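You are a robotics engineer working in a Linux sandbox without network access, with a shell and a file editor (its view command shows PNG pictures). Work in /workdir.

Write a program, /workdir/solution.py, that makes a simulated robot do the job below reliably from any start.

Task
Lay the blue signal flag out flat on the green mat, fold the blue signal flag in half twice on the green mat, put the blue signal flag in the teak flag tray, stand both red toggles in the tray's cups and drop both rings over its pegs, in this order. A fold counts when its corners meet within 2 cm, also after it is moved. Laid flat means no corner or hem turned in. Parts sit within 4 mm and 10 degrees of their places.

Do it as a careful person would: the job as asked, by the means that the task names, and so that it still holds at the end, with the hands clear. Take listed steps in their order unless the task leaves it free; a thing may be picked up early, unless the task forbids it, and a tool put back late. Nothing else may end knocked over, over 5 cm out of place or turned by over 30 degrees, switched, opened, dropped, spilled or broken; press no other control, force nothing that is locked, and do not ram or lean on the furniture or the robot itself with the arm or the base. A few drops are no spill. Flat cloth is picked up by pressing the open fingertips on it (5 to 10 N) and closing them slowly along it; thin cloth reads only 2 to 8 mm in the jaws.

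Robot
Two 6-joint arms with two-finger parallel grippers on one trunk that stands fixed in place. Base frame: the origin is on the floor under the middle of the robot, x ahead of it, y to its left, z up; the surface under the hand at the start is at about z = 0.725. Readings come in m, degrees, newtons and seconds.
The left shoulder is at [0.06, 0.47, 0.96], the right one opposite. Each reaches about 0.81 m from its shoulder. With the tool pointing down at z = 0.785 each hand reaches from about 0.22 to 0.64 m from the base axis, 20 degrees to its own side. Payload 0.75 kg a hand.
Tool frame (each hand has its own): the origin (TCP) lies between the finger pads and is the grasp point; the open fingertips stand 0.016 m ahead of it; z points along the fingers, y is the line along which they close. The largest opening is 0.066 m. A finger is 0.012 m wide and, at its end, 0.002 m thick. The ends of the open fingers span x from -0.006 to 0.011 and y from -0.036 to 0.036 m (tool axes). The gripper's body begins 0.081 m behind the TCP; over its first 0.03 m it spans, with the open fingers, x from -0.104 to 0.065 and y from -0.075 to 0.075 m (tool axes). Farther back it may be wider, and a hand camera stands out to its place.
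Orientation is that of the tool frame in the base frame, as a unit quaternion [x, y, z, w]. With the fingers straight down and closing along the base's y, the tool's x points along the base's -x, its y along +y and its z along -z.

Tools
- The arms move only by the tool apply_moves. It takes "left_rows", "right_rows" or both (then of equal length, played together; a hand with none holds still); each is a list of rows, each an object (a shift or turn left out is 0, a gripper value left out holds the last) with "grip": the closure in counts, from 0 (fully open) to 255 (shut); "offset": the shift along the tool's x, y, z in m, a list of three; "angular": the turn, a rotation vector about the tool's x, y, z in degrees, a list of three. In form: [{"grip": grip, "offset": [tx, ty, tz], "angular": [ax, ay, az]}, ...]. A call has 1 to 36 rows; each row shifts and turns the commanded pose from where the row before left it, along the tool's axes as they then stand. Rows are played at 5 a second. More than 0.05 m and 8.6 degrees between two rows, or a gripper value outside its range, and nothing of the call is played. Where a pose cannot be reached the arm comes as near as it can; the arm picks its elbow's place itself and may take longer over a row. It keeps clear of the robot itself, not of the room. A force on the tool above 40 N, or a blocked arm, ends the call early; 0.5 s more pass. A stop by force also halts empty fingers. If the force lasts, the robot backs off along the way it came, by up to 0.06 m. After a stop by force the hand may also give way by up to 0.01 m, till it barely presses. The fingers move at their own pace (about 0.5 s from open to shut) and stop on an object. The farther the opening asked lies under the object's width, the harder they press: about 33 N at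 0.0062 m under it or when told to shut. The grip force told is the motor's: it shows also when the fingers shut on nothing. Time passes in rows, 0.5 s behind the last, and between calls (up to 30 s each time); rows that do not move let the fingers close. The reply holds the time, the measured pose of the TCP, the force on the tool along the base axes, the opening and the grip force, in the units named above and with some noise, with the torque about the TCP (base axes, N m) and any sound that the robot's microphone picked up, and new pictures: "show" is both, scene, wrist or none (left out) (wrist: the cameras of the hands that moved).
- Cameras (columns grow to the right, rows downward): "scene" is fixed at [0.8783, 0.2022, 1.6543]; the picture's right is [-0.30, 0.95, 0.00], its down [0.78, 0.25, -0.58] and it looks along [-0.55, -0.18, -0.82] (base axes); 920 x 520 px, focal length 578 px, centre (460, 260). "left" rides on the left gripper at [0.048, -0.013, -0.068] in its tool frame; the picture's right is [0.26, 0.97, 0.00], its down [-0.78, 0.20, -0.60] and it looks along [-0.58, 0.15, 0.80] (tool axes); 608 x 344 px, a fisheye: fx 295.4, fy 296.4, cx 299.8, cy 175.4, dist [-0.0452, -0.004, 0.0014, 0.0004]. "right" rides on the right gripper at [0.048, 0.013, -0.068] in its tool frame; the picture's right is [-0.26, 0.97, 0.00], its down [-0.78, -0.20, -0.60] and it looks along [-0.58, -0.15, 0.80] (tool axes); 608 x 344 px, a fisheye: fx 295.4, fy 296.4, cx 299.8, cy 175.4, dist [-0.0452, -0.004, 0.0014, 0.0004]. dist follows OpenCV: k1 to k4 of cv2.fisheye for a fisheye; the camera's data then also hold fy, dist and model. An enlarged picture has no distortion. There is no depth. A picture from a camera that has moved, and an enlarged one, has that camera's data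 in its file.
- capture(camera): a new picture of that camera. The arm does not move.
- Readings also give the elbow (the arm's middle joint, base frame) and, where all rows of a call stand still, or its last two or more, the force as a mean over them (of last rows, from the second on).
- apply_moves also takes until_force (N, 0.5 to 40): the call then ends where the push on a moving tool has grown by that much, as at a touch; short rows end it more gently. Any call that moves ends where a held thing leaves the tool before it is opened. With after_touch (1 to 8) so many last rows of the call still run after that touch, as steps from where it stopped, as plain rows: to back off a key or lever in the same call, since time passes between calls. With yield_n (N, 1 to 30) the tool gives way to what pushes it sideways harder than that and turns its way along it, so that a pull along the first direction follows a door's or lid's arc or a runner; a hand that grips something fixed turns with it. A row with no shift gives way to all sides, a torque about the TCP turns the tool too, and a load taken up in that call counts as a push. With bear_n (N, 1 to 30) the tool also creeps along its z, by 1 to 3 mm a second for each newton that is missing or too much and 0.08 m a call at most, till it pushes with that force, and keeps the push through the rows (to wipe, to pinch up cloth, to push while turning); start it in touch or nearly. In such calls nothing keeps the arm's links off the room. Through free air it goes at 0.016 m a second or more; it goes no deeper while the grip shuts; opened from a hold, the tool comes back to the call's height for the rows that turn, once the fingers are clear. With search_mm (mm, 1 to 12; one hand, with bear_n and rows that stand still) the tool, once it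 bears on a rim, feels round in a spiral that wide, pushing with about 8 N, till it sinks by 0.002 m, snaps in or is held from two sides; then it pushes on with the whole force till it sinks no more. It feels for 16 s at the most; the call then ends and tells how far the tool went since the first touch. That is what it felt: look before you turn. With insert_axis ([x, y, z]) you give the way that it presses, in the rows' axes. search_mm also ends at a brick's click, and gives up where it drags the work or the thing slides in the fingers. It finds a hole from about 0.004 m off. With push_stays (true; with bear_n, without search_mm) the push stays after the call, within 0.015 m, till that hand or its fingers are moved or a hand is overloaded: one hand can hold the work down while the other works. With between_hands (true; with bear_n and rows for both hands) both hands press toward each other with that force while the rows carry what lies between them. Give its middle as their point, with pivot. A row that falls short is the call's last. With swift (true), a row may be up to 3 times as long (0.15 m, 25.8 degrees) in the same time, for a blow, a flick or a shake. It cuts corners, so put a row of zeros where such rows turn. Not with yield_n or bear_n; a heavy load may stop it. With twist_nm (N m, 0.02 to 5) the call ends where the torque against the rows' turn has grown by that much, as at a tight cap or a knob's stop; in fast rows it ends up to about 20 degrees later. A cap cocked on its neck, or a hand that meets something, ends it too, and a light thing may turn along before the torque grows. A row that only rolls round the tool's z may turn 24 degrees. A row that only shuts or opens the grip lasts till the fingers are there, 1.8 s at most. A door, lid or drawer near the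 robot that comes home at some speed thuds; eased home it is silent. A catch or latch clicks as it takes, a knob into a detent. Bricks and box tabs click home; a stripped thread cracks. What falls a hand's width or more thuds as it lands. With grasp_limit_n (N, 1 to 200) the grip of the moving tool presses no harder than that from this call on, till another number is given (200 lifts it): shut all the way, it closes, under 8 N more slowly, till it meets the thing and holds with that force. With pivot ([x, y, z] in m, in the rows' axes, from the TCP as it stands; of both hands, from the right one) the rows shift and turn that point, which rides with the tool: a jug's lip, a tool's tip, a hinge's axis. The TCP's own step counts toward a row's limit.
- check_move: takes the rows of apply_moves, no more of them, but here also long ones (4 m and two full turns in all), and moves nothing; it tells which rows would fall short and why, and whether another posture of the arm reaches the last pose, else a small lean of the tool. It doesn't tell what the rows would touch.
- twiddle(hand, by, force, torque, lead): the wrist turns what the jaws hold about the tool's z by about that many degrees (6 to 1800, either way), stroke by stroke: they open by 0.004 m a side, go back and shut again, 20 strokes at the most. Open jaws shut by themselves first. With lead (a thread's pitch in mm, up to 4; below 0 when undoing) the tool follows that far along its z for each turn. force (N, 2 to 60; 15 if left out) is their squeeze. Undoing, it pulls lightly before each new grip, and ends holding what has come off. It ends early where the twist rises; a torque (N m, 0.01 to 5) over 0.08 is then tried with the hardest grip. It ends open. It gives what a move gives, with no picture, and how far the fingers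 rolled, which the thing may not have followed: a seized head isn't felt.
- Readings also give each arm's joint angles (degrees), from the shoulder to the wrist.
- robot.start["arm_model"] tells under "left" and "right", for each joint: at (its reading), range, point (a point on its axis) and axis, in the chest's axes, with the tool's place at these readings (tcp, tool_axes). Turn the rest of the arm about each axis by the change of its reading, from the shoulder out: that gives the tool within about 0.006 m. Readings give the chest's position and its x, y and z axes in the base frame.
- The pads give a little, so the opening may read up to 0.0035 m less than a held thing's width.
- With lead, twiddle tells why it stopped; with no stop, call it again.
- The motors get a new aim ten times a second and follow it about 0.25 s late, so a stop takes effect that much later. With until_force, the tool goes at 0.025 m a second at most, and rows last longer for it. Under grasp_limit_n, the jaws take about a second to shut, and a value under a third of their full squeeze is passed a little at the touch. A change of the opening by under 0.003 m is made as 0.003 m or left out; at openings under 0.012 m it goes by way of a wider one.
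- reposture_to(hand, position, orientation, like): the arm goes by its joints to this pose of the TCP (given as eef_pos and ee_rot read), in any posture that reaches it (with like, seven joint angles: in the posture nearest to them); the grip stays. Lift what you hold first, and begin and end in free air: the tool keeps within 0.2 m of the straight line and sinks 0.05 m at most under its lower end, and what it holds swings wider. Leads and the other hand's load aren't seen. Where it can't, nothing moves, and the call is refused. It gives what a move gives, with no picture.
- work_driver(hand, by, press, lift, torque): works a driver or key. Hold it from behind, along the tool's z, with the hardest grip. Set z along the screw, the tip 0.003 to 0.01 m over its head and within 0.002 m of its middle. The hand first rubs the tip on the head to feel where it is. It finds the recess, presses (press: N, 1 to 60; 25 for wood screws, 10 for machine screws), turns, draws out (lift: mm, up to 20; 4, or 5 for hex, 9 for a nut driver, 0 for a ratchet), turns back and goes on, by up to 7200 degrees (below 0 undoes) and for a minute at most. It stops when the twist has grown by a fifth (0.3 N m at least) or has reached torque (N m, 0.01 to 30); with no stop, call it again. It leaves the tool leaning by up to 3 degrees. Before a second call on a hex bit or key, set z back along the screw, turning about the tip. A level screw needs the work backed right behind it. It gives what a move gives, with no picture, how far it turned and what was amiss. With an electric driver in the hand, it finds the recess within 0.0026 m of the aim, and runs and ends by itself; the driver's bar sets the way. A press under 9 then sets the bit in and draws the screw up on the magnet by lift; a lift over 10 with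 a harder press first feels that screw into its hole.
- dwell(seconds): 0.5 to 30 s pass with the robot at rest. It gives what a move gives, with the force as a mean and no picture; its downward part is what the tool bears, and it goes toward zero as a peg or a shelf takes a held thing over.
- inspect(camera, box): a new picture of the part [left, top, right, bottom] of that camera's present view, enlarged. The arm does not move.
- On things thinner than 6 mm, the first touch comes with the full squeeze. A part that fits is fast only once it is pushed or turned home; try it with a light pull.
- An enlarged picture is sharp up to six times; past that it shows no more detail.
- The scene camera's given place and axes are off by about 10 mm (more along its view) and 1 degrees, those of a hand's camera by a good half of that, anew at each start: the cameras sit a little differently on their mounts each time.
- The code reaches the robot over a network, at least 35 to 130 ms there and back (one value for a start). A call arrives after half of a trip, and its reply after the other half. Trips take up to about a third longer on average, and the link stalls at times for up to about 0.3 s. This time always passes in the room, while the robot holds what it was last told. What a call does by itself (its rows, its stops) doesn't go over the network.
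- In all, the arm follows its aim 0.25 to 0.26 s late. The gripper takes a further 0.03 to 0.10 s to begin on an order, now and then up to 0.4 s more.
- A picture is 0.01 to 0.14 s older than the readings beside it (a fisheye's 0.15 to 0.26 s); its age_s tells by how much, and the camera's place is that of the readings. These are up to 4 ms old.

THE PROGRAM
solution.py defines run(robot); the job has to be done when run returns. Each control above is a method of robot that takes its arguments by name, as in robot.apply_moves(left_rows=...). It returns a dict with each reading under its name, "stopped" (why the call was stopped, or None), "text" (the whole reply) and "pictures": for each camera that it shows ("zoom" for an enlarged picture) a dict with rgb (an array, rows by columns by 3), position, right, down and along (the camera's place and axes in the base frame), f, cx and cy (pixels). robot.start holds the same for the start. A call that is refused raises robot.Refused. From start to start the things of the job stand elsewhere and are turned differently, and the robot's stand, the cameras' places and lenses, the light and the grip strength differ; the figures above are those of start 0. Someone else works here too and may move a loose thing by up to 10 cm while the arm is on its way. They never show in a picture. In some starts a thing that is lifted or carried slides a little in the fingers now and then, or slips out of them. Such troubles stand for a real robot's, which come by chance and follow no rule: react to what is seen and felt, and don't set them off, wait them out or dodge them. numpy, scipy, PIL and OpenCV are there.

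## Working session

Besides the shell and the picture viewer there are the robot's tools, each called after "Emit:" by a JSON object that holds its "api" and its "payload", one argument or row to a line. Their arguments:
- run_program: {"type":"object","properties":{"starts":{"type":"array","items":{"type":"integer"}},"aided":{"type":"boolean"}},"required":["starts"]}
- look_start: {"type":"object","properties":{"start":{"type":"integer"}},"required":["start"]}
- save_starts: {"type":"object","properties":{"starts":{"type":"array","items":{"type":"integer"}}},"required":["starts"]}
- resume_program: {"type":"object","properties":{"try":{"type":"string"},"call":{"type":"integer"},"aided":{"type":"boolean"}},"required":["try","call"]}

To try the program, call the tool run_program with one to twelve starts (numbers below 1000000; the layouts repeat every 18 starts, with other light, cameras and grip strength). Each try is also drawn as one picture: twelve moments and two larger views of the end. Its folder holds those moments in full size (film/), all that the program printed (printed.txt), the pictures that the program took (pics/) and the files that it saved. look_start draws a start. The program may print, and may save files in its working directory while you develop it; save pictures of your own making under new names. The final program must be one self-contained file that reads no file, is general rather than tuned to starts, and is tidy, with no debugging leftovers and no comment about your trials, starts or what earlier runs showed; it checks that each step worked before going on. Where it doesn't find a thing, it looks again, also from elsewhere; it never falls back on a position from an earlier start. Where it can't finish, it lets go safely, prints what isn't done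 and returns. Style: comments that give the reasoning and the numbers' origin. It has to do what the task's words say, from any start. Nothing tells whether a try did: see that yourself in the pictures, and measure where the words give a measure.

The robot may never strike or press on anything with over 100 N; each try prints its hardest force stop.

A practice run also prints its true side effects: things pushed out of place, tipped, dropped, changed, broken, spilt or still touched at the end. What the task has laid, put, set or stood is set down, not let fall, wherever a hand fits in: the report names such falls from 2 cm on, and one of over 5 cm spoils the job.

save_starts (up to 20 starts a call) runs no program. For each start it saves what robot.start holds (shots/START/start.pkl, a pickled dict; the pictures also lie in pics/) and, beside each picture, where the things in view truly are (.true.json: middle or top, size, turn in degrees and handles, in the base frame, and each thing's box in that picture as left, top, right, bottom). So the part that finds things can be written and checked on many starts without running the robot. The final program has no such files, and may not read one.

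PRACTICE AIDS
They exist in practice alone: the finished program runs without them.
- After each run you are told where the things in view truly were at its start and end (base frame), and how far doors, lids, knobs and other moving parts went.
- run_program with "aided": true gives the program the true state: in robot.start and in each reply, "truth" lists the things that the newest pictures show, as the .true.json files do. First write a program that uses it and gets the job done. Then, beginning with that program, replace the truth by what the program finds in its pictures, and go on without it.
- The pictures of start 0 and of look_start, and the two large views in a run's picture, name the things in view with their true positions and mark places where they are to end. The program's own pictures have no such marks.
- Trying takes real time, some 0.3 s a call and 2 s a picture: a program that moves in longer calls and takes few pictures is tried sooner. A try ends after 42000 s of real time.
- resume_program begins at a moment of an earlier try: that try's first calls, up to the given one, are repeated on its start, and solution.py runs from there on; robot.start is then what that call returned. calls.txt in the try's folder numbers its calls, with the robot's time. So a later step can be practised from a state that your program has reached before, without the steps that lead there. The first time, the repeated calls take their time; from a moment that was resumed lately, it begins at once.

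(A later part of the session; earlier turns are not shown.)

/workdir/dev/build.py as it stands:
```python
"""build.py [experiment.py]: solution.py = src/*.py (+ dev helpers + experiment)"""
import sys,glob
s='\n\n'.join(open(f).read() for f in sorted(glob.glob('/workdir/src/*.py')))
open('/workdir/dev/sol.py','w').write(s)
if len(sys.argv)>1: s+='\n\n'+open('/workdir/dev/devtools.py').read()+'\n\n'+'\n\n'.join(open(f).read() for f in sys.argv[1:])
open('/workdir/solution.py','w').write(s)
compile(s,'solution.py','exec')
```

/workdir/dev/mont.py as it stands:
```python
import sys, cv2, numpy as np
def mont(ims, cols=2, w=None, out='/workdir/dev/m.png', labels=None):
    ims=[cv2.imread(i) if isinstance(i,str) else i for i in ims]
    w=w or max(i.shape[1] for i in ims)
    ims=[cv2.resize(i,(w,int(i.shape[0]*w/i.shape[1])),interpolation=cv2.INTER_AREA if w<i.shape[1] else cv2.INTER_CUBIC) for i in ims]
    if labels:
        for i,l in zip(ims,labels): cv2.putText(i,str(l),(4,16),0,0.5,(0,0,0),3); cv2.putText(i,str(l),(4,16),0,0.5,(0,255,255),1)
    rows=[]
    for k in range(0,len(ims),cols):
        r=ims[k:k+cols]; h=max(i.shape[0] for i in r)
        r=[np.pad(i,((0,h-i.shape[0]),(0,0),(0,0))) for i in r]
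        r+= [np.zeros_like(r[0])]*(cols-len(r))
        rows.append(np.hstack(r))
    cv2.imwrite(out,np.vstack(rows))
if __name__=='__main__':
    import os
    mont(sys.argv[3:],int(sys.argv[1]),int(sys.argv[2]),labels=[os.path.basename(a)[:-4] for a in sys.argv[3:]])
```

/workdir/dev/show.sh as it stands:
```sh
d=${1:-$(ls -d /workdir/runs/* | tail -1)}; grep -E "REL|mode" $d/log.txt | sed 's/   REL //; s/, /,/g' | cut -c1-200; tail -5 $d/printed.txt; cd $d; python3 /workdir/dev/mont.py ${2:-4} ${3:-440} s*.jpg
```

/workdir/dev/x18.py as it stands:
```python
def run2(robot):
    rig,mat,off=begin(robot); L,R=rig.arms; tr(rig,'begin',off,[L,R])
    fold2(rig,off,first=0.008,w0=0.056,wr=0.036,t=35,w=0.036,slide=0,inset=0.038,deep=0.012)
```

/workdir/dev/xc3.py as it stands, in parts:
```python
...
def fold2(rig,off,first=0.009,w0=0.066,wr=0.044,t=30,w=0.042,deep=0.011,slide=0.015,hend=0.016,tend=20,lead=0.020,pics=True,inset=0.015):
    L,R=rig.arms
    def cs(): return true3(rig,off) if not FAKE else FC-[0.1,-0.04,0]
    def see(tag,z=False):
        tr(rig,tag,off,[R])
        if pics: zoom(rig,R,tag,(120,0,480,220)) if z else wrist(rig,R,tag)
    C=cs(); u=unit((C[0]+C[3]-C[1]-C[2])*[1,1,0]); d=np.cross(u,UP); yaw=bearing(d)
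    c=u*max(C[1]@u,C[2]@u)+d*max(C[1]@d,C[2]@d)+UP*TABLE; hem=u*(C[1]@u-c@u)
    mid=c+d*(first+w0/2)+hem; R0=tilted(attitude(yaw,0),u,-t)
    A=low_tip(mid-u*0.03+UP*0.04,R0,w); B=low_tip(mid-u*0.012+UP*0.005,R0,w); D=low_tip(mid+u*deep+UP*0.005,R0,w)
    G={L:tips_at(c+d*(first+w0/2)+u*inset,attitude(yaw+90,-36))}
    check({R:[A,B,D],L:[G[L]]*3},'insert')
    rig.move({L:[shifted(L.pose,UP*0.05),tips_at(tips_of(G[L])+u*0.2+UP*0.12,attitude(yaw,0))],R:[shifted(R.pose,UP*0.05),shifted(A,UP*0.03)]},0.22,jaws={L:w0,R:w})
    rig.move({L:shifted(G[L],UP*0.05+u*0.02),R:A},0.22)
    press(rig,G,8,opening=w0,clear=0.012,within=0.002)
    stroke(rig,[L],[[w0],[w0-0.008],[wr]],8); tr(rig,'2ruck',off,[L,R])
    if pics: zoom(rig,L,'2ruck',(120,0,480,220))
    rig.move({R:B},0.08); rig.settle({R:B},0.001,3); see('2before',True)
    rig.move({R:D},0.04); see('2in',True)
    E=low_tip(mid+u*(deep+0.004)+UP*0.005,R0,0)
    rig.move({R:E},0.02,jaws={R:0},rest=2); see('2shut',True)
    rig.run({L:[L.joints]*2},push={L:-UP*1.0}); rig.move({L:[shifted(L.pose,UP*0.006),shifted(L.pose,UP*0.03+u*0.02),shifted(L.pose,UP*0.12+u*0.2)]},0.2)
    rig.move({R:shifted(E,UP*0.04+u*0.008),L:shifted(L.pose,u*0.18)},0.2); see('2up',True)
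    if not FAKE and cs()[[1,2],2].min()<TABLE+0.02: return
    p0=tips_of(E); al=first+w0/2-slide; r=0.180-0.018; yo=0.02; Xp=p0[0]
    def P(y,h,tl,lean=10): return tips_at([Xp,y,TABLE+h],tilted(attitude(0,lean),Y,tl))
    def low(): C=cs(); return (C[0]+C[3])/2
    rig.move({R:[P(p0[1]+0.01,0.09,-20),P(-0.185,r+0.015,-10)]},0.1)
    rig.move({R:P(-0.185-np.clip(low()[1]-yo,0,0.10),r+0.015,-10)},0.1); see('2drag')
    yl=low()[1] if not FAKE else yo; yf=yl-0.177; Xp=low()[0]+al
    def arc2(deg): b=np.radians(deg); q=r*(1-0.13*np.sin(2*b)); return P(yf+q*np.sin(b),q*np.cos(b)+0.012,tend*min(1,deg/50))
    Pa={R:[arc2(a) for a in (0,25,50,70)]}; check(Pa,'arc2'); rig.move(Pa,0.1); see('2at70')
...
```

View /workdir/dev/m.png

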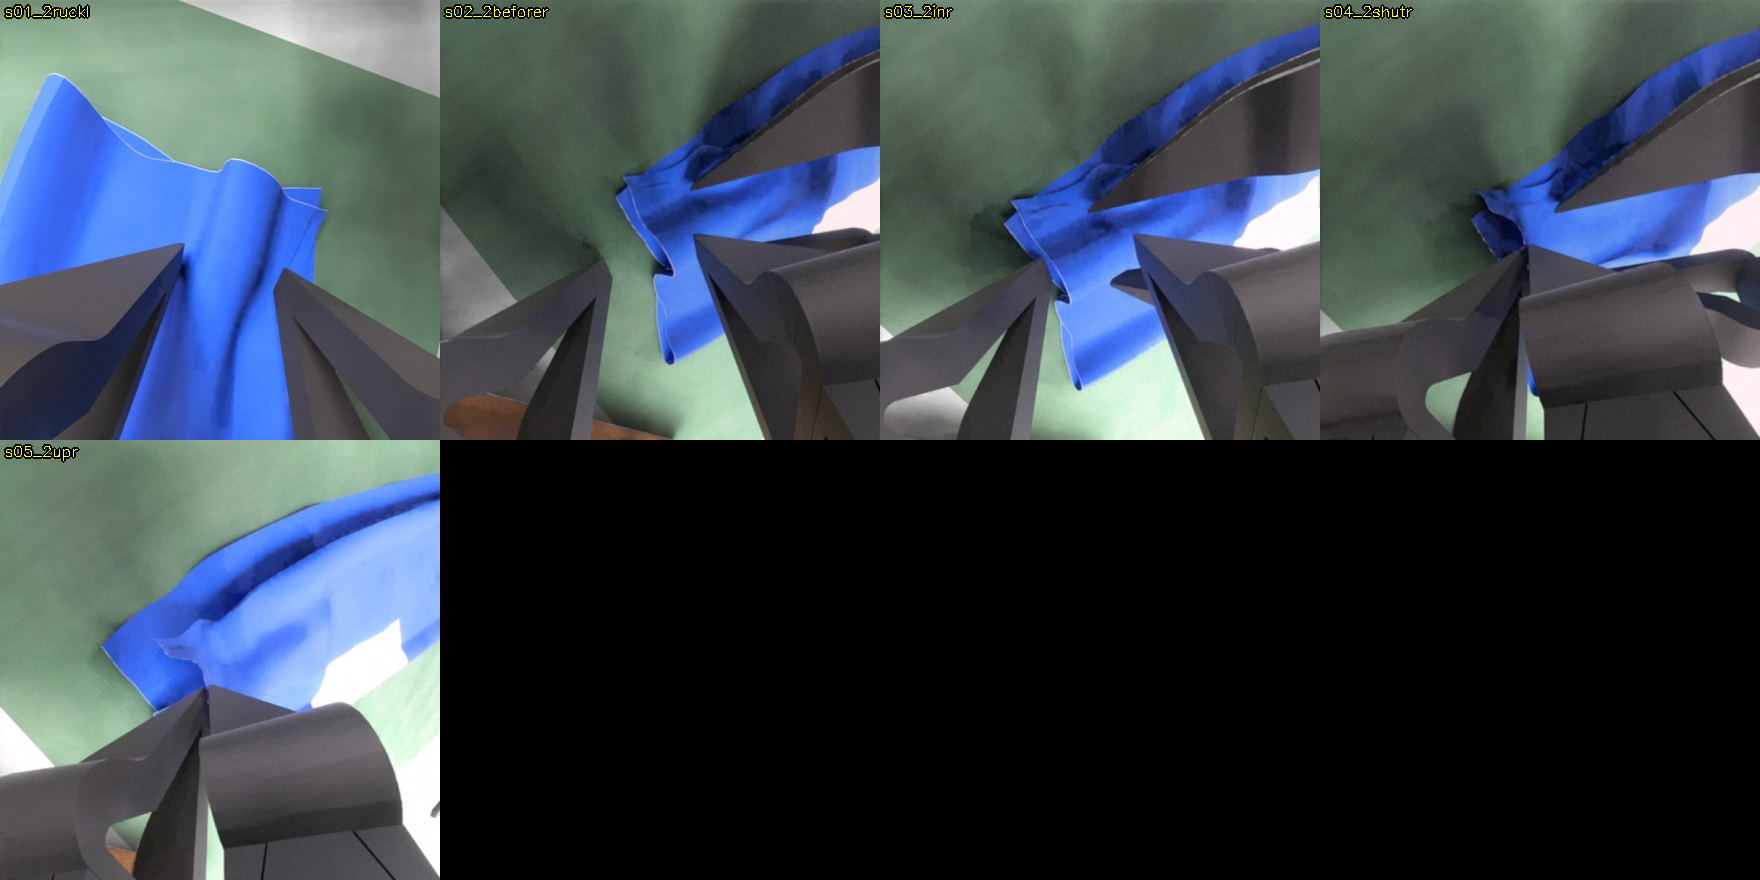

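```bash
cd /workdir; sed -i 's/fold2(rig,off,.*/fold2(rig,off,first=0.007,w0=0.066,wr=0.040,t=35,w=0.040,slide=0,inset=0.040,deep=0.015)/' dev/x18.py; sed -i 's/B=low_tip(mid-u\*0.012+UP\*0.005,R0,w); D=low_tip(mid+u\*deep+UP\*0.005,R0,w)/B=low_tip(mid-u*0.012+UP*0.004,R0,w); D=low_tip(mid+u*deep+UP*0.004,R0,w)/; s/if not FAKE and cs()\[\[1,2\],2\].min()<TABLE+0.02: return/if not FAKE and cs()[[1,2],2].min()<TABLE+0.012: return/' dev/xc3.py; python3 dev/build.py dev/xcommon.py dev/xc2.py dev/xc3.py dev/x18.py
```

```text
(no output)
```

Emit:
{"api": "resume_program", "payload": {
  "try": "021_start126",
  "call": 55,
  "aided": true
}}

```text
start 126: the program ran to its end; ended at 102 s after 34 calls; force stops 0; side effects: none; picture: runs/026_start126/film.png
truly, at the start (base frame, m): blue signal flag middle [0.416, 0.02, 0.732], its own corners [[0.277, 0.141, 0.725], [0.268, -0.113, 0.736], [0.568, -0.105, 0.725], [0.572, 0.09, 0.727]], 63% lying open; green mat top [0.415, 0.005, 0.725], turned -90.0 degrees; teak flag tray inside top [0.408, -0.359, 0.731], turned -66.0 degrees; teak flag tray middle [0.385, -0.369, 0.741], turned -66.0 degrees; flag toggle middle [0.268, 0.445, 0.747], turned 27.0 degrees; halyard ring middle [0.282, 0.4, 0.735], turned -65.0 degrees; flag toggle middle [0.329, 0.341, 0.756], turned -42.0 degrees; halyard ring middle [0.374, 0.336, 0.737], turned -177.0 degrees; toggle board middle [0.314, 0.325, 0.733], turned -98.0 degrees
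truly, at the end (base frame, m): blue signal flag middle [0.334, -0.071, 0.735], its own corners [[0.289, 0.026, 0.725], [0.296, 0.008, 0.73], [0.307, 0.013, 0.727], [0.287, 0.015, 0.732]], 23% lying open; green mat top [0.415, 0.005, 0.725], turned -90.0 degrees; teak flag tray inside top [0.408, -0.359, 0.731], turned -66.0 degrees; teak flag tray middle [0.385, -0.369, 0.741], turned -66.0 degrees; flag toggle middle [0.268, 0.445, 0.747], turned 27.0 degrees; halyard ring middle [0.282, 0.4, 0.735], turned -65.0 degrees; flag toggle middle [0.329, 0.341, 0.756], turned -42.0 degrees; halyard ring middle [0.374, 0.336, 0.737], turned -177.0 degrees; toggle board middle [0.314, 0.325, 0.733], turned -98.0 degrees
```

```bash
cd /workdir; bash dev/show.sh
```

```text
begin    t62 l[298,181,31]w24.8 r[296,-157,36]w20.8 C [286,198,0] [280,-176,2] [285,-170,2] [289,191,7] d03 10 d12 8 MAX 374 open 0.45 top 0.741 
2ruck    t77 l[327,-131,2]w39.6 r[329,-190,55]w38.8 C [285,196,0] [296,-175,5] [297,-168,4] [288,189,7] d03 10 d12 7 MAX 371 open 0.43 top 0.748 
2before  t78 r[328,-172,16]w38.8 C [285,196,0] [296,-175,5] [297,-168,4] [288,189,7] d03 10 d12 7 MAX 371 open 0.43 top 0.748 
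2in      t80 r[328,-146,15]w38.8 C [285,196,0] [301,-170,11] [300,-167,9] [288,189,7] d03 10 d12 4 MAX 367 open 0.42 top 0.748 
2shut    t82 r[326,-155,5]w1.6 C [285,194,0] [299,-165,12] [296,-161,11] [285,183,8] d03 14 d12 5 MAX 359 open 0.41 top 0.754 
2up      t87 r[326,-151,43]w1.6 C [286,192,0] [299,-160,51] [295,-155,52] [285,180,8] d03 14 d12 6 MAX 356 open 0.41 top 0.779 
2drag    t90 r[330,-219,178]w1.6 C [295,32,0] [301,-224,186] [303,-211,188] [293,20,8] d03 15 d12 13 MAX 316 open 0.31 top 0.917 
2at70    t94 r[333,-16,59]w1.6 C [295,28,0] [308,-6,62] [310,-1,58] [292,15,7] d03 15 d12 7 MAX 72 open 0.23 top 0.796 
2laid    t97 r[322,1,9]w1.6 C [294,29,0] [298,12,10] [308,17,10] [291,18,8] d03 14 d12 11 MAX 21 open 0.22 top 0.773 
2open    t98 r[322,-8,11]w11.6 C [293,28,0] [303,4,15] [311,13,8] [291,17,7] d03 13 d12 14 MAX 30 open 0.23 top 0.769 
2free    t100 r[323,24,57]w11.6 C [293,28,0] [300,10,5] [311,15,2] [291,17,7] d03 13 d12 12 MAX 22 open 0.23 top 0.77 
FOLD2    t101 r[287,31,56]w11.6 C [293,28,0] [300,10,5] [311,15,2] [291,17,7] d03 13 d12 12 MAX 22 open 0.23 top 0.77 
```

View /workdir/dev/m.png

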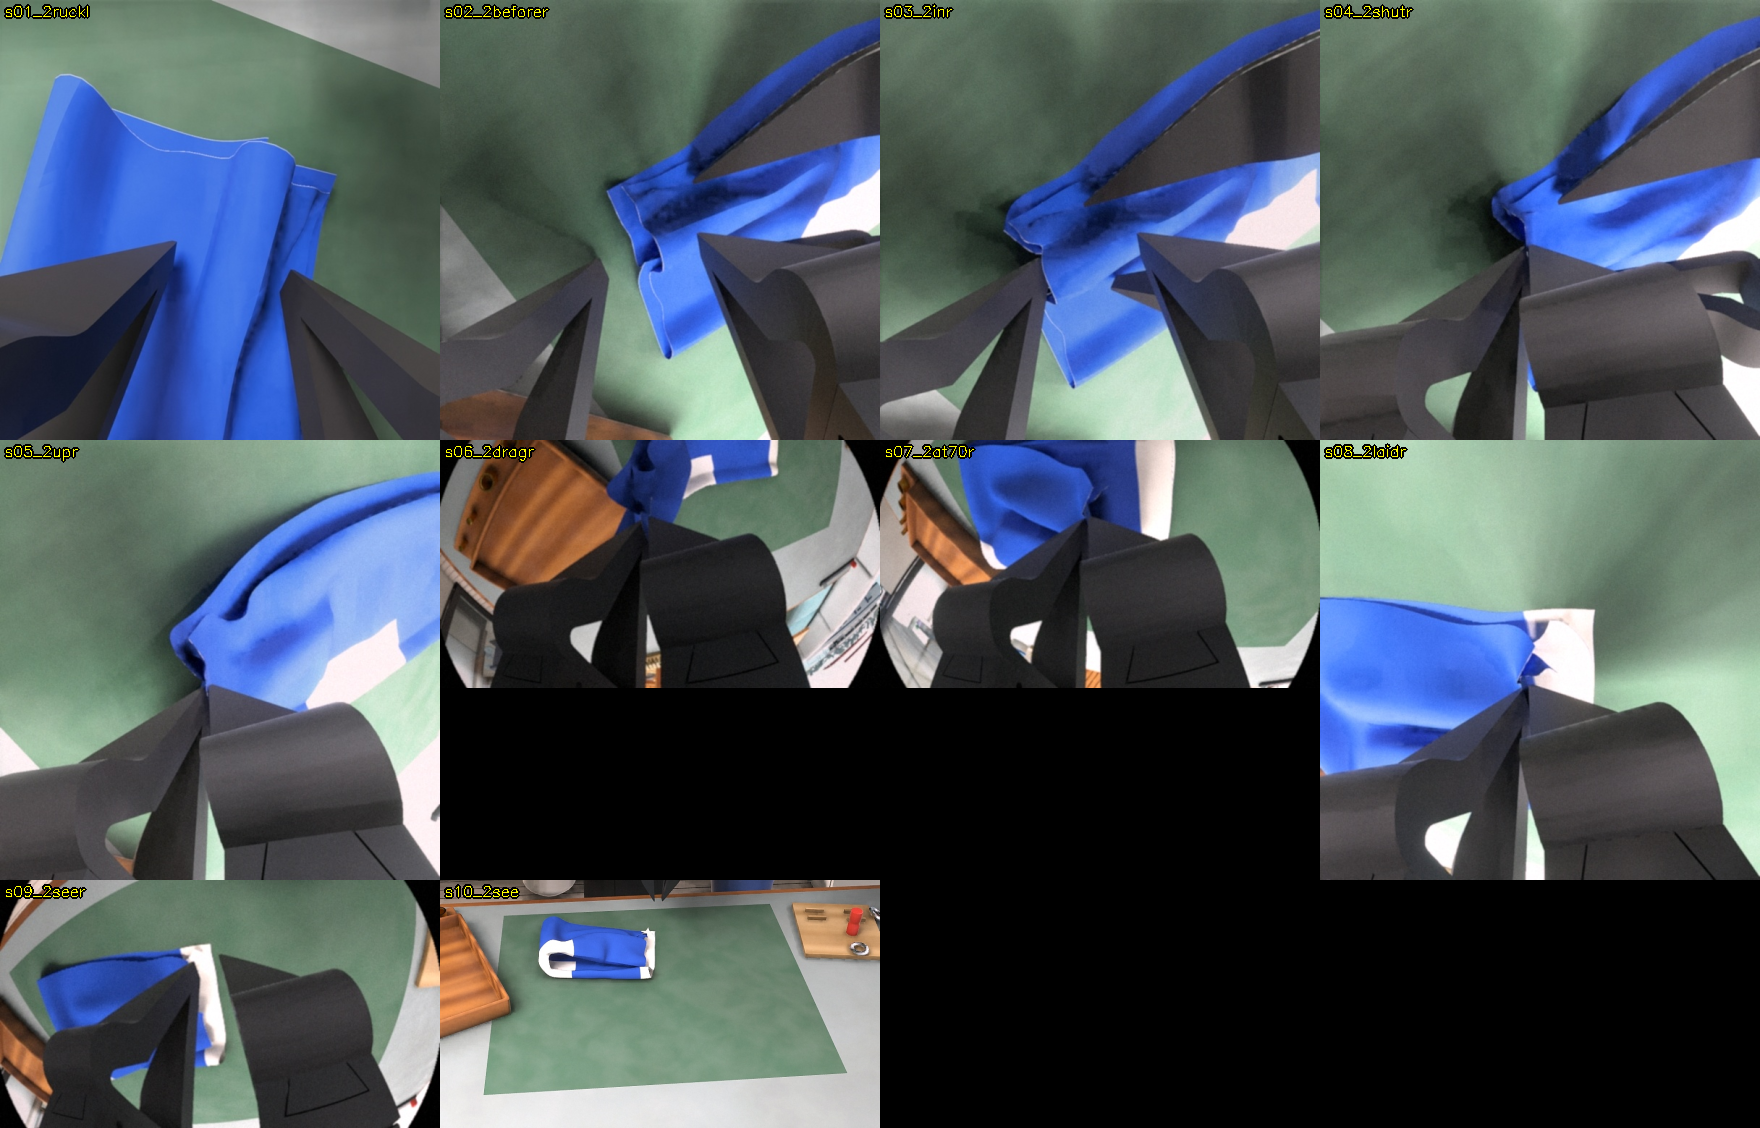

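```bash
cd /workdir && wc -l src/*.py dev/*.py && cat src/00_head.py src/10_geom.py
```

```text
    18 src/00_head.py
   215 src/10_geom.py
   238 src/20_arm.py
    36 src/25_clear.py
   183 src/30_calib.py
   102 src/40_touch.py
    25 dev/an12.py
    16 dev/beam.py
     7 dev/build.py
    14 dev/cal1.py
    36 dev/cal2.py
    15 dev/cal3.py
    20 dev/cal4.py
    19 dev/cal5.py
    29 dev/carve.py
    10 dev/col.py
    32 dev/devtools.py
    32 dev/fake.py
    21 dev/layouts.py
    17 dev/mont.py
    15 dev/plan2.py
     9 dev/replay.py
    13 dev/sheet.py
   802 dev/sol.py
    23 dev/stiff.py
    21 dev/stiff2.py
    65 dev/vis.py
    11 dev/x1.py
    88 dev/x10.py
    54 dev/x11.py
    58 dev/x12.py
    66 dev/x13.py
    63 dev/x14.py
   120 dev/x15.py
    82 dev/x16.py
    37 dev/x17.py
     3 dev/x18.py
    24 dev/x2.py
    73 dev/x3.py
    73 dev/x4.py
    29 dev/x5.py
   114 dev/x6.py
    88 dev/x7.py
    76 dev/x8.py
    59 dev/x9.py
    55 dev/xc2.py
    64 dev/xc3.py
   116 dev/xcommon.py
    65 dev/xlib.py
  3451 total
"""Spread and fold the signal flag, stow it in the tray, then stow toggles and rings."""
import itertools

import cv2
import numpy as np
from scipy import ndimage
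from scipy.optimize import least_squares
from scipy.spatial.transform import Rotation

TABLE = 0.725                      # height of the table top, from the job sheet
MAT = np.array([0.38, 0.46])       # the green mat, measured: depth and width
TIP = 0.016                        # the fingertips stand this far ahead of the TCP
JAW = 0.066                        # largest opening
UP = np.array([0.0, 0.0, 1.0])


class Trouble(Exception):
    """A step did not work and the program has no further way to try it."""
# ---------------------------------------------------------------- geometry

def unit(v):
    v = np.asarray(v, float)
    return v / (np.linalg.norm(v, axis=-1, keepdims=True) + 1e-12)


def turn(rotvec):
    return cv2.Rodrigues(np.asarray(rotvec, float))[0]


def rotvec(R):
    return Rotation.from_matrix(R).as_rotvec()


def frame(R, p):
    T = np.eye(4)
    T[:3, :3], T[:3, 3] = R, p
    return T


def inverse(T):
    return frame(T[:3, :3].T, -T[:3, :3].T @ T[:3, 3])


def apply(T, points):
    return np.asarray(points, float) @ T[:3, :3].T + T[:3, 3]


def nudge(six):
    """A small rigid motion: rotation vector, then shift."""
    return frame(turn(six[:3]), six[3:])


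def shifted(T, shift):
    return frame(T[:3, :3], T[:3, 3] + shift)


def between(A, B, s):
    """The pose a share s of the way from A to B."""
    R = A[:3, :3] @ turn(s * rotvec(A[:3, :3].T @ B[:3, :3]))
    return frame(R, (1 - s) * A[:3, 3] + s * B[:3, 3])


def heading(degrees):
    a = np.radians(degrees)
    return np.array([np.cos(a), np.sin(a), 0.0])


def bearing(v):
    return np.degrees(np.arctan2(v[1], v[0]))


def wrapped(degrees, period=360.0):
    return (degrees + period / 2) % period - period / 2


def at(xy, z):
    return np.array([xy[0], xy[1], z], float)


def attitude(yaw, lean=0.0, roll=0.0):
    """Tool axes for fingers that point down and lean toward the bearing yaw.

    The jaws close square to that bearing, and the hand camera looks along it.
    """
    fingers_down = np.diag([-1.0, 1.0, -1.0])
    return Rotation.from_euler("ZYX", [yaw, -lean, roll], degrees=True).as_matrix() @ fingers_down


def tips_at(point, R):
    """The tool pose that puts the middle of the fingertips on a point."""
    return frame(R, np.asarray(point, float) - TIP * R[:, 2])


def tips_of(T):
    return T[:3, 3] + TIP * T[:3, 2]


# ---------------------------------------------------------------- pictures

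class View:
    """A picture with its lens and the camera's calibrated pose."""

    def __init__(self, picture, owner, joints=None):
        self.rgb = (np.asarray(picture["rgb"]) * owner.balance).astype(np.float32)
        self.focal = np.array([picture["f"], picture.get("fy", picture["f"])])
        self.centre = np.array([picture["cx"], picture["cy"]]) - 0.5
        self.dist = picture["dist"] if picture.get("model") == "fisheye" else None
        u, _, v = np.linalg.svd(np.array([picture[k] for k in ("right", "down", "along")]).T)
        self.told = frame(u @ v, picture["position"])
        self.owner, self.joints = owner, joints
        self.place()

    def place(self):
        self.pose = self.owner.camera_pose(self.told, self.joints)
        self.eye = self.pose[:3, 3]

    def _bend(self, angle):
        return 1 + sum(k * angle ** (2 * i + 2) for i, k in enumerate(self.dist))

    def own_rays(self, pixels):
        xy = (np.asarray(pixels, float) - self.centre) / self.focal
        if self.dist is None:
            return unit(np.concatenate([xy, np.ones_like(xy[..., :1])], -1))
        angle = bent = np.linalg.norm(xy, axis=-1, keepdims=True)
        for _ in range(8):
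            angle = bent / self._bend(angle)
        return np.concatenate([unit(xy) * np.sin(angle), np.cos(angle)], -1)

    def rays(self, pixels):
        return self.own_rays(pixels) @ self.pose[:3, :3].T

    def on_level(self, pixels, z):
        d = self.rays(pixels)
        return self.eye + d * (z - self.eye[2]) / np.minimum(d[..., 2:], -1e-3)

    def pixels(self, points):
        c = apply(inverse(self.pose), points)
        if self.dist is None:
            return c[..., :2] / np.maximum(c[..., 2:], 1e-3) * self.focal + self.centre
        angle = np.arctan2(np.linalg.norm(c[..., :2], axis=-1, keepdims=True), c[..., 2:])
        return unit(c[..., :2]) * angle * self._bend(angle) * self.focal + self.centre

    def shows(self, points, margin=0):
        p = self.pixels(points)
        size = np.array(self.rgb.shape[1::-1])
        return np.all((p >= margin) & (p <= size - 1 - margin), axis=-1)


class Plan:
    """A picture redrawn as seen from straight above, on the level z."""

    def __init__(self, view, middle, half, z, step=0.001):
        self.step, self.z = step, z
        self.origin = np.asarray(middle[:2], float) - half
        n = np.round(2 * np.broadcast_to(half, 2) / step).astype(int) + 1
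        grid = np.stack(np.meshgrid(np.arange(n[0]), np.arange(n[1])), -1)
        self.points = self.world(grid)
        p = view.pixels(self.points).astype(np.float32)
        self.rgb = cv2.remap(view.rgb, p[..., 0], p[..., 1], cv2.INTER_LINEAR)

    def world(self, cells):
        xy = np.asarray(cells, float) * self.step + self.origin
        return np.concatenate([xy, np.full_like(xy[..., :1], self.z)], -1)

    def cells(self, points):
        return (np.asarray(points, float)[..., :2] - self.origin) / self.step


def sample(image, pixels):
    """Bilinear values of an image at pixel positions."""
    where = [pixels[..., 1], pixels[..., 0]]
    if image.ndim == 2:
        return ndimage.map_coordinates(image, where, order=1, mode="nearest")
    return np.stack([sample(image[..., k], pixels) for k in range(image.shape[2])], -1)


def smooth(rgb, sigma=1.0):
    return cv2.GaussianBlur(rgb.astype(np.float32), (0, 0), sigma)


def edges(grey, least):
    """Sub-pixel edge points of a smooth image, with normals toward the brighter side."""
    gx, gy = cv2.Sobel(grey, cv2.CV_32F, 1, 0) / 8, cv2.Sobel(grey, cv2.CV_32F, 0, 1) / 8
    slope = np.hypot(gx, gy)
    v, u = np.nonzero(slope > least)
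    p, n, here = np.c_[u, v].astype(float), unit(np.c_[gx[v, u], gy[v, u]]), slope[v, u]
    a, b = sample(slope, p - n), sample(slope, p + n)
    crest = (here >= a) & (here > b)
    p += n * (0.5 * (a - b) / np.minimum(a + b - 2 * here, -1e-6))[:, None]
    return p[crest], n[crest]


def blobs(mask, least=1):
    """The connected parts of a mask with at least so many pixels, largest first."""
    _, labels, stats, _ = cv2.connectedComponentsWithStats(mask.astype(np.uint8))
    area = stats[:, cv2.CC_STAT_AREA]
    return [labels == i for i in np.argsort(-area) if i > 0 and area[i] >= least]


def disc(radius):
    return cv2.getStructuringElement(cv2.MORPH_ELLIPSE, (2 * radius + 1, 2 * radius + 1))


def opened(mask, radius):
    return cv2.morphologyEx(mask.astype(np.uint8), cv2.MORPH_OPEN, disc(radius)) > 0


def closed(mask, radius):
    return cv2.morphologyEx(mask.astype(np.uint8), cv2.MORPH_CLOSE, disc(radius)) > 0


def grown(mask, radius):
    return cv2.dilate(mask.astype(np.uint8), disc(radius)) > 0


def channels(rgb):
    return np.moveaxis(np.asarray(rgb, np.float32) + 1, -1, 0)


# Colours are told by ratios of the channels, which hold under any brightness.
def is_green(rgb):
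    r, g, b = channels(rgb)
    return (g > 1.15 * r) & (g > 1.08 * b) & (g > 30)


def is_blue(rgb):
    r, g, b = channels(rgb)
    return (b > 1.9 * r) & (b > 1.5 * g) & (b > 40)


def is_red(rgb):
    r, g, b = channels(rgb)
    return (r > 2.0 * g) & (r > 1.8 * b) & (g < 1.45 * b + 6) & (r > 50)
```

```bash
cd /workdir && cat src/20_arm.py src/25_clear.py
```

```text
# ---------------------------------------------------------------- arms and cameras

HAND = 0.2      # from the wrist's centre to the TCP, as in the arm model
# How far each joint trails its command through friction, measured in free air.
STICTION = np.radians([0.17, 0.9, 0.5, 0.3, 0.5, 0.35])
# The torque per radian of lead, from how far the hand gives under a known push.
STIFFNESS = np.array([200.0, 200.0, 170.0, 30.0, 45.0, 30.0])


class SceneCamera:
    name = "scene"

    def __init__(self):
        self.mount, self.balance = np.zeros(6), np.ones(3)

    def camera_pose(self, told, joints):
        return told @ nudge(self.mount)


class Arm:
    """One arm: its kinematics, its calibration and the pose last commanded.

    The readings come from the motors, so the true pose is that of joints which
    stand off by small constant angles. All callers work in true poses.
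    """

    def __init__(self, name, start):
        self.name, self.side = name, 1 if name == "left" else -1
        model = start["arm_model"][name]
        self.real = [j for j, axis in enumerate(model["axis"]) if np.any(axis)]
        chest = frame(np.array(start["chest axes"]).T, start["chest position"])
        self.axes = unit(np.array(model["axis"])[self.real] @ chest[:3, :3].T)
        self.points = apply(chest, np.array(model["point"])[self.real])
        self.zero = np.radians(model["at"])[self.real]
        self.limits = np.radians(model["range"])[self.real]
        u, _, v = np.linalg.svd(np.array(model["tool_axes"]).T)
        self.home = chest @ frame(u @ v, model["tcp"])
        self.shoulder = self.points[1]
        self.offsets, self.mount, self.balance = np.zeros(6), np.zeros(6), np.ones(3)
        self.joints = self.zero
        self.read(start)
        self.command, self.grip, self.push = self.joints, 0.0, np.zeros(3)

    def read(self, reply):
        def get(key):
            return reply[f"{self.name}_{key}"]
        self.told = frame(Rotation.from_quat(get("ee_rot")).as_matrix(), get("eef_pos"))
        # The pose is read more finely than the joint angles, so these are refined from it.
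        self.joints = self.solve(self.told, np.radians(get("joint angles"))[self.real])[0]
        self.width, self.force = get("grip_width"), np.array(get("ft_force"))

    def chain(self, q):
        """Tool pose, joint axes and a point on each axis at the joint angles q."""
        T, axes, points = np.eye(4), [], []
        for axis, point, angle in zip(self.axes, self.points, q - self.zero):
            axes.append(T[:3, :3] @ axis)
            points.append(T[:3, :3] @ point + T[:3, 3])
            R = turn(axis * angle)
            T = T @ frame(R, point - R @ point)
        return T @ self.home, np.array(axes), np.array(points)

    def solve(self, goal, q=None):
        """Joint angles for a tool pose by damped Newton steps, and whether they reach it."""
        q = np.array(self.joints if q is None else q)
        for _ in range(60):
            T, axes, points = self.chain(q)
            # The hand's length weighs turns against shifts.
            miss = np.r_[goal[:3, 3] - T[:3, 3], HAND * rotvec(goal[:3, :3] @ T[:3, :3].T)]
            if np.linalg.norm(miss) < 5e-5:
                return q, True
            J = np.c_[np.cross(axes, T[:3, 3] - points), HAND * axes].T
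            step = np.linalg.solve(J.T @ J + 1e-5 * np.eye(6), J.T @ miss)
            q = np.clip(q + step * min(1, 0.3 / np.abs(step).max()), *self.limits.T)
        return q, False

    def posture(self, goal):
        """The usual joint angles (elbow up, wrist bent down) for a pose, or None."""
        azimuth = self.outward(goal[:3, 3] - HAND * goal[:3, 2])
        roll = wrapped(bearing(goal[:3, 1]) - 90 - azimuth)
        q, reached = self.solve(goal, np.radians([-self.side * azimuth, 20, 100, 0, 60,
                                                  self.side * roll]))
        return q if reached else None

    def error(self, q):
        """What turns a pose as read at the joint angles q into the true one."""
        return self.chain(q + self.offsets)[0] @ inverse(self.chain(q)[0])

    def camera_pose(self, told, joints):
        return self.error(joints) @ told @ nudge(self.mount)

    @property
    def pose(self):
        return self.chain(self.joints + self.offsets)[0]

    def outward(self, point):
        return bearing(np.asarray(point)[:2] - self.shoulder[:2])

    def stretch(self, goal):
        """Distance from shoulder to wrist; the arm is straight at 0.606 m."""
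        return np.linalg.norm(goal[:3, 3] - HAND * goal[:3, 2] - self.shoulder)

    def line(self, goals, counts):
        """Joint angles (as read) along straight lines through true poses."""
        q, last, track = self.joints + self.offsets, self.pose, []
        for goal, n in zip(goals, counts):
            for i in range(n):
                q = self.solve(between(last, goal, (i + 1) / n), q)[0]
                track.append(q - self.offsets)
            last = goal
        return track

    def bend(self, q, force):
        """The lead of each joint that makes the fingertips push with this force."""
        T, axes, points = self.chain(q)
        return np.cross(axes, tips_of(T) - points) @ force / STIFFNESS

    def commands(self, track, push):
        """Joint commands for a track: each joint is led by as much as friction holds it back.

        The push of the fingertips changes to the new one over the first rows.
        """
        lead = self.command - self.joints - self.bend(self.joints, self.push)
        last, out = self.joints, []
        for i, q in enumerate(track):
            lead = np.clip(lead + 6 * (q - last), -STICTION, STICTION)
            share = min(1, (i + 1) / min(len(track), 3))
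            out.append(q + lead + self.bend(q, self.push + share * (push - self.push)))
            last = q
        self.push = push
        return out

    def reckon(self, track):
        """Correct the command, which the robot does not report, after a move in free air.

        Pressing and stops shift it, but a joint that has just moved trails it by its stiction.
        """
        lead = self.command - self.joints
        lately = track[-1] - track[max(len(track) - 4, 0)]
        lead = np.where(np.abs(lately) > 1.5 * STICTION, np.sign(lately) * STICTION, lead)
        self.command = self.joints + np.clip(lead, -2 * STICTION, 2 * STICTION)


class Rig:
    """Both arms and the three cameras behind the robot's calls."""

    def __init__(self, robot):
        self.robot = robot
        self.left, self.right = self.arms = [Arm(n, robot.start) for n in ("left", "right")]
        self.scene = SceneCamera()
        self.reply = robot.start

    def look(self, camera, box=None):
        if box is None:
            picture = self.robot.capture(camera=camera.name)["pictures"][camera.name]
        else:
            box = [int(round(b)) for b in box]
            picture = self.robot.inspect(camera=camera.name, box=box)["pictures"]["zoom"]
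        return View(picture, camera, getattr(camera, "joints", None))

    def play(self, commands, grips=None, **options):
        """Send each arm through its list of joint commands, one row each."""
        rows = {arm: [] for arm in commands}
        for k in range(len(next(iter(commands.values())))):
            ends = {arm: (arm.chain(arm.command)[0], arm.chain(c[k])[0]) for arm, c in commands.items()}
            # A row may shift by 0.05 m and turn by 8.6 degrees; swift ones by three times that.
            scale = 3 if options.get("swift") else 1
            n = max(count_rows(A, B, 0.049 * scale, 0.148 * scale) for A, B in ends.values())
            for arm, (A, B) in ends.items():
                arm.command = commands[arm][k]
                for i in range(n):
                    step = inverse(between(A, B, i / n)) @ between(A, B, (i + 1) / n)
                    rows[arm].append({"offset": step[:3, 3].round(6).tolist(),
                                      "angular": np.degrees(rotvec(step[:3, :3])).round(4).tolist()})
                    if grips and arm in grips:
                        arm.grip = rows[arm][-1]["grip"] = float(grips[arm][k])
        for first in range(0, len(rows[arm]), 36):
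            part = {a.name + "_rows": r[first:first + 36] for a, r in rows.items()}
            self.reply = self.robot.apply_moves(**part, **options)
            for arm in self.arms:
                arm.read(self.reply)
            if self.reply["stopped"]:
                for arm in commands:
                    arm.command = arm.joints
                break
        return self.reply

    def run(self, tracks, rest=0, free=True, jaws=None, push=None, **options):
        """Follow joint tracks, while the jaws go evenly to the given openings."""
        count = len(next(iter(tracks.values())))
        grips = {arm: np.linspace(arm.grip, 255 * (1 - width / JAW), count + 1)[1:]
                 for arm, width in (jaws or {}).items()}
        commands = {arm: arm.commands(track, push[arm] if push else np.zeros(3))
                    for arm, track in tracks.items()}
        starts = {arm: arm.joints for arm in tracks}
        reply = self.play({arm: c + c[-1:] * rest for arm, c in commands.items()},
                          {arm: np.r_[g, [g[-1]] * rest] for arm, g in grips.items()}, **options)
        if free and not push and not reply["stopped"] and "bear_n" not in options:
            for arm, track in tracks.items():
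                arm.reckon([starts[arm]] + track)
        return reply

    def move(self, paths, speed=0.15, **options):
        """Move on straight lines through true poses, the arms in step; speed is in m/s."""
        paths = {arm: p if isinstance(p, list) else [p] for arm, p in paths.items()}
        counts = np.max([[count_rows(A, B, speed / 5, 0.13) for A, B in zip([arm.pose] + p, p)]
                         for arm, p in paths.items()], axis=0)
        return self.run({arm: arm.line(p, counts) for arm, p in paths.items()}, **options)

    def settle(self, goals, within=0.001, tries=6, level=False):
        """Work off what is left between the hands and their goals; level: sideways only."""
        for _ in range(tries):
            commands = {}
            for arm, goal in goals.items():
                miss = (tips_of(goal) - tips_of(arm.pose)) * [1, 1, 0.3 if level else 1]
                twist = rotvec(goal[:3, :3] @ arm.pose[:3, :3].T)
                if np.linalg.norm(miss) > within or np.linalg.norm(twist) > 0.02:
                    step = arm.line([goal], [1])[0] - arm.joints
                    lead = arm.command - arm.joints
                    # A joint that has to turn back is first freed of most of its old lead.
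                    back = (np.abs(step) > 0.15 * STICTION) & (lead * np.sign(step) < 0.5 * STICTION)
                    lead = np.where(back, 0.5 * STICTION * np.sign(step), lead)
                    commands[arm] = [arm.joints + lead + step]
            if not commands:
                return True
            self.play(commands)
        return False

    def hold(self, arms, rows, jaws=None, **options):
        """Stand still for so many rows, while the jaws go to the given openings."""
        grips = {arm: np.linspace(arm.grip, 255 * (1 - width / JAW), rows + 1)[1:]
                 for arm, width in (jaws or {}).items()}
        return self.play({arm: [arm.command] * rows for arm in arms}, grips, **options)


def count_rows(A, B, shift, twist):
    """How many rows lead from one pose to another within these steps."""
    return int(np.ceil(max(np.linalg.norm(B[:3, 3] - A[:3, 3]) / shift,
                           np.linalg.norm(rotvec(A[:3, :3].T @ B[:3, :3])) / twist, 1)))
# ---------------------------------------------------------------- reach and clearance

PLATFORM = np.array([0.18, 0.835])     # front and top of the robot's own platform, as pictured
# The hand as boxes (low corner, high corner) in tool axes, measured in pictures:
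# rail, body and wrist, stalk, the box on it, and the camera.
HAND_BOXES = np.array([
    [[-0.028, -0.076, -0.100], [0.028, 0.076, -0.074]],
    [[-0.030, -0.028, -0.225], [0.030, 0.028, -0.074]],
    [[-0.070, -0.020, -0.140], [-0.030, 0.020, -0.100]],
    [[-0.110, -0.026, -0.138], [-0.064, 0.026, -0.094]],
    [[0.028, -0.026, -0.094], [0.063, 0.026, -0.066]]])


def finger_points(opening):
    """Points along the edges of both fingers, which widen and thicken from tip to root."""
    return np.array([[0.0025 + sx * (0.006 + 0.022 * s), sy * (opening / 2 + t * (0.002 + 0.025 * s)),
                      TIP - 0.075 * s]
                     for s in np.linspace(0, 1, 9) for sx in (-1, 1) for sy in (-1, 1) for t in (0, 1)])


BODY_POINTS = np.array([low + share * (high - low) for low, high in HAND_BOXES
                        for share in itertools.product(np.linspace(0, 1, 4), repeat=3)])


def platform_gap(T):
    p = apply(T, BODY_POINTS)
    return np.maximum(p[:, 0] - PLATFORM[0], p[:, 2] - PLATFORM[1]).min()


def hand_gap(A, B):
    """The least distance between the bodies of two hands."""
    def one_way(T):
        p = apply(T, BODY_POINTS)[:, None]
        out = np.maximum(HAND_BOXES[:, 0] - p, p - HAND_BOXES[:, 1])
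        return np.linalg.norm(np.maximum(out, 0), axis=-1).min()
    return min(one_way(inverse(A) @ B), one_way(inverse(B) @ A))
```

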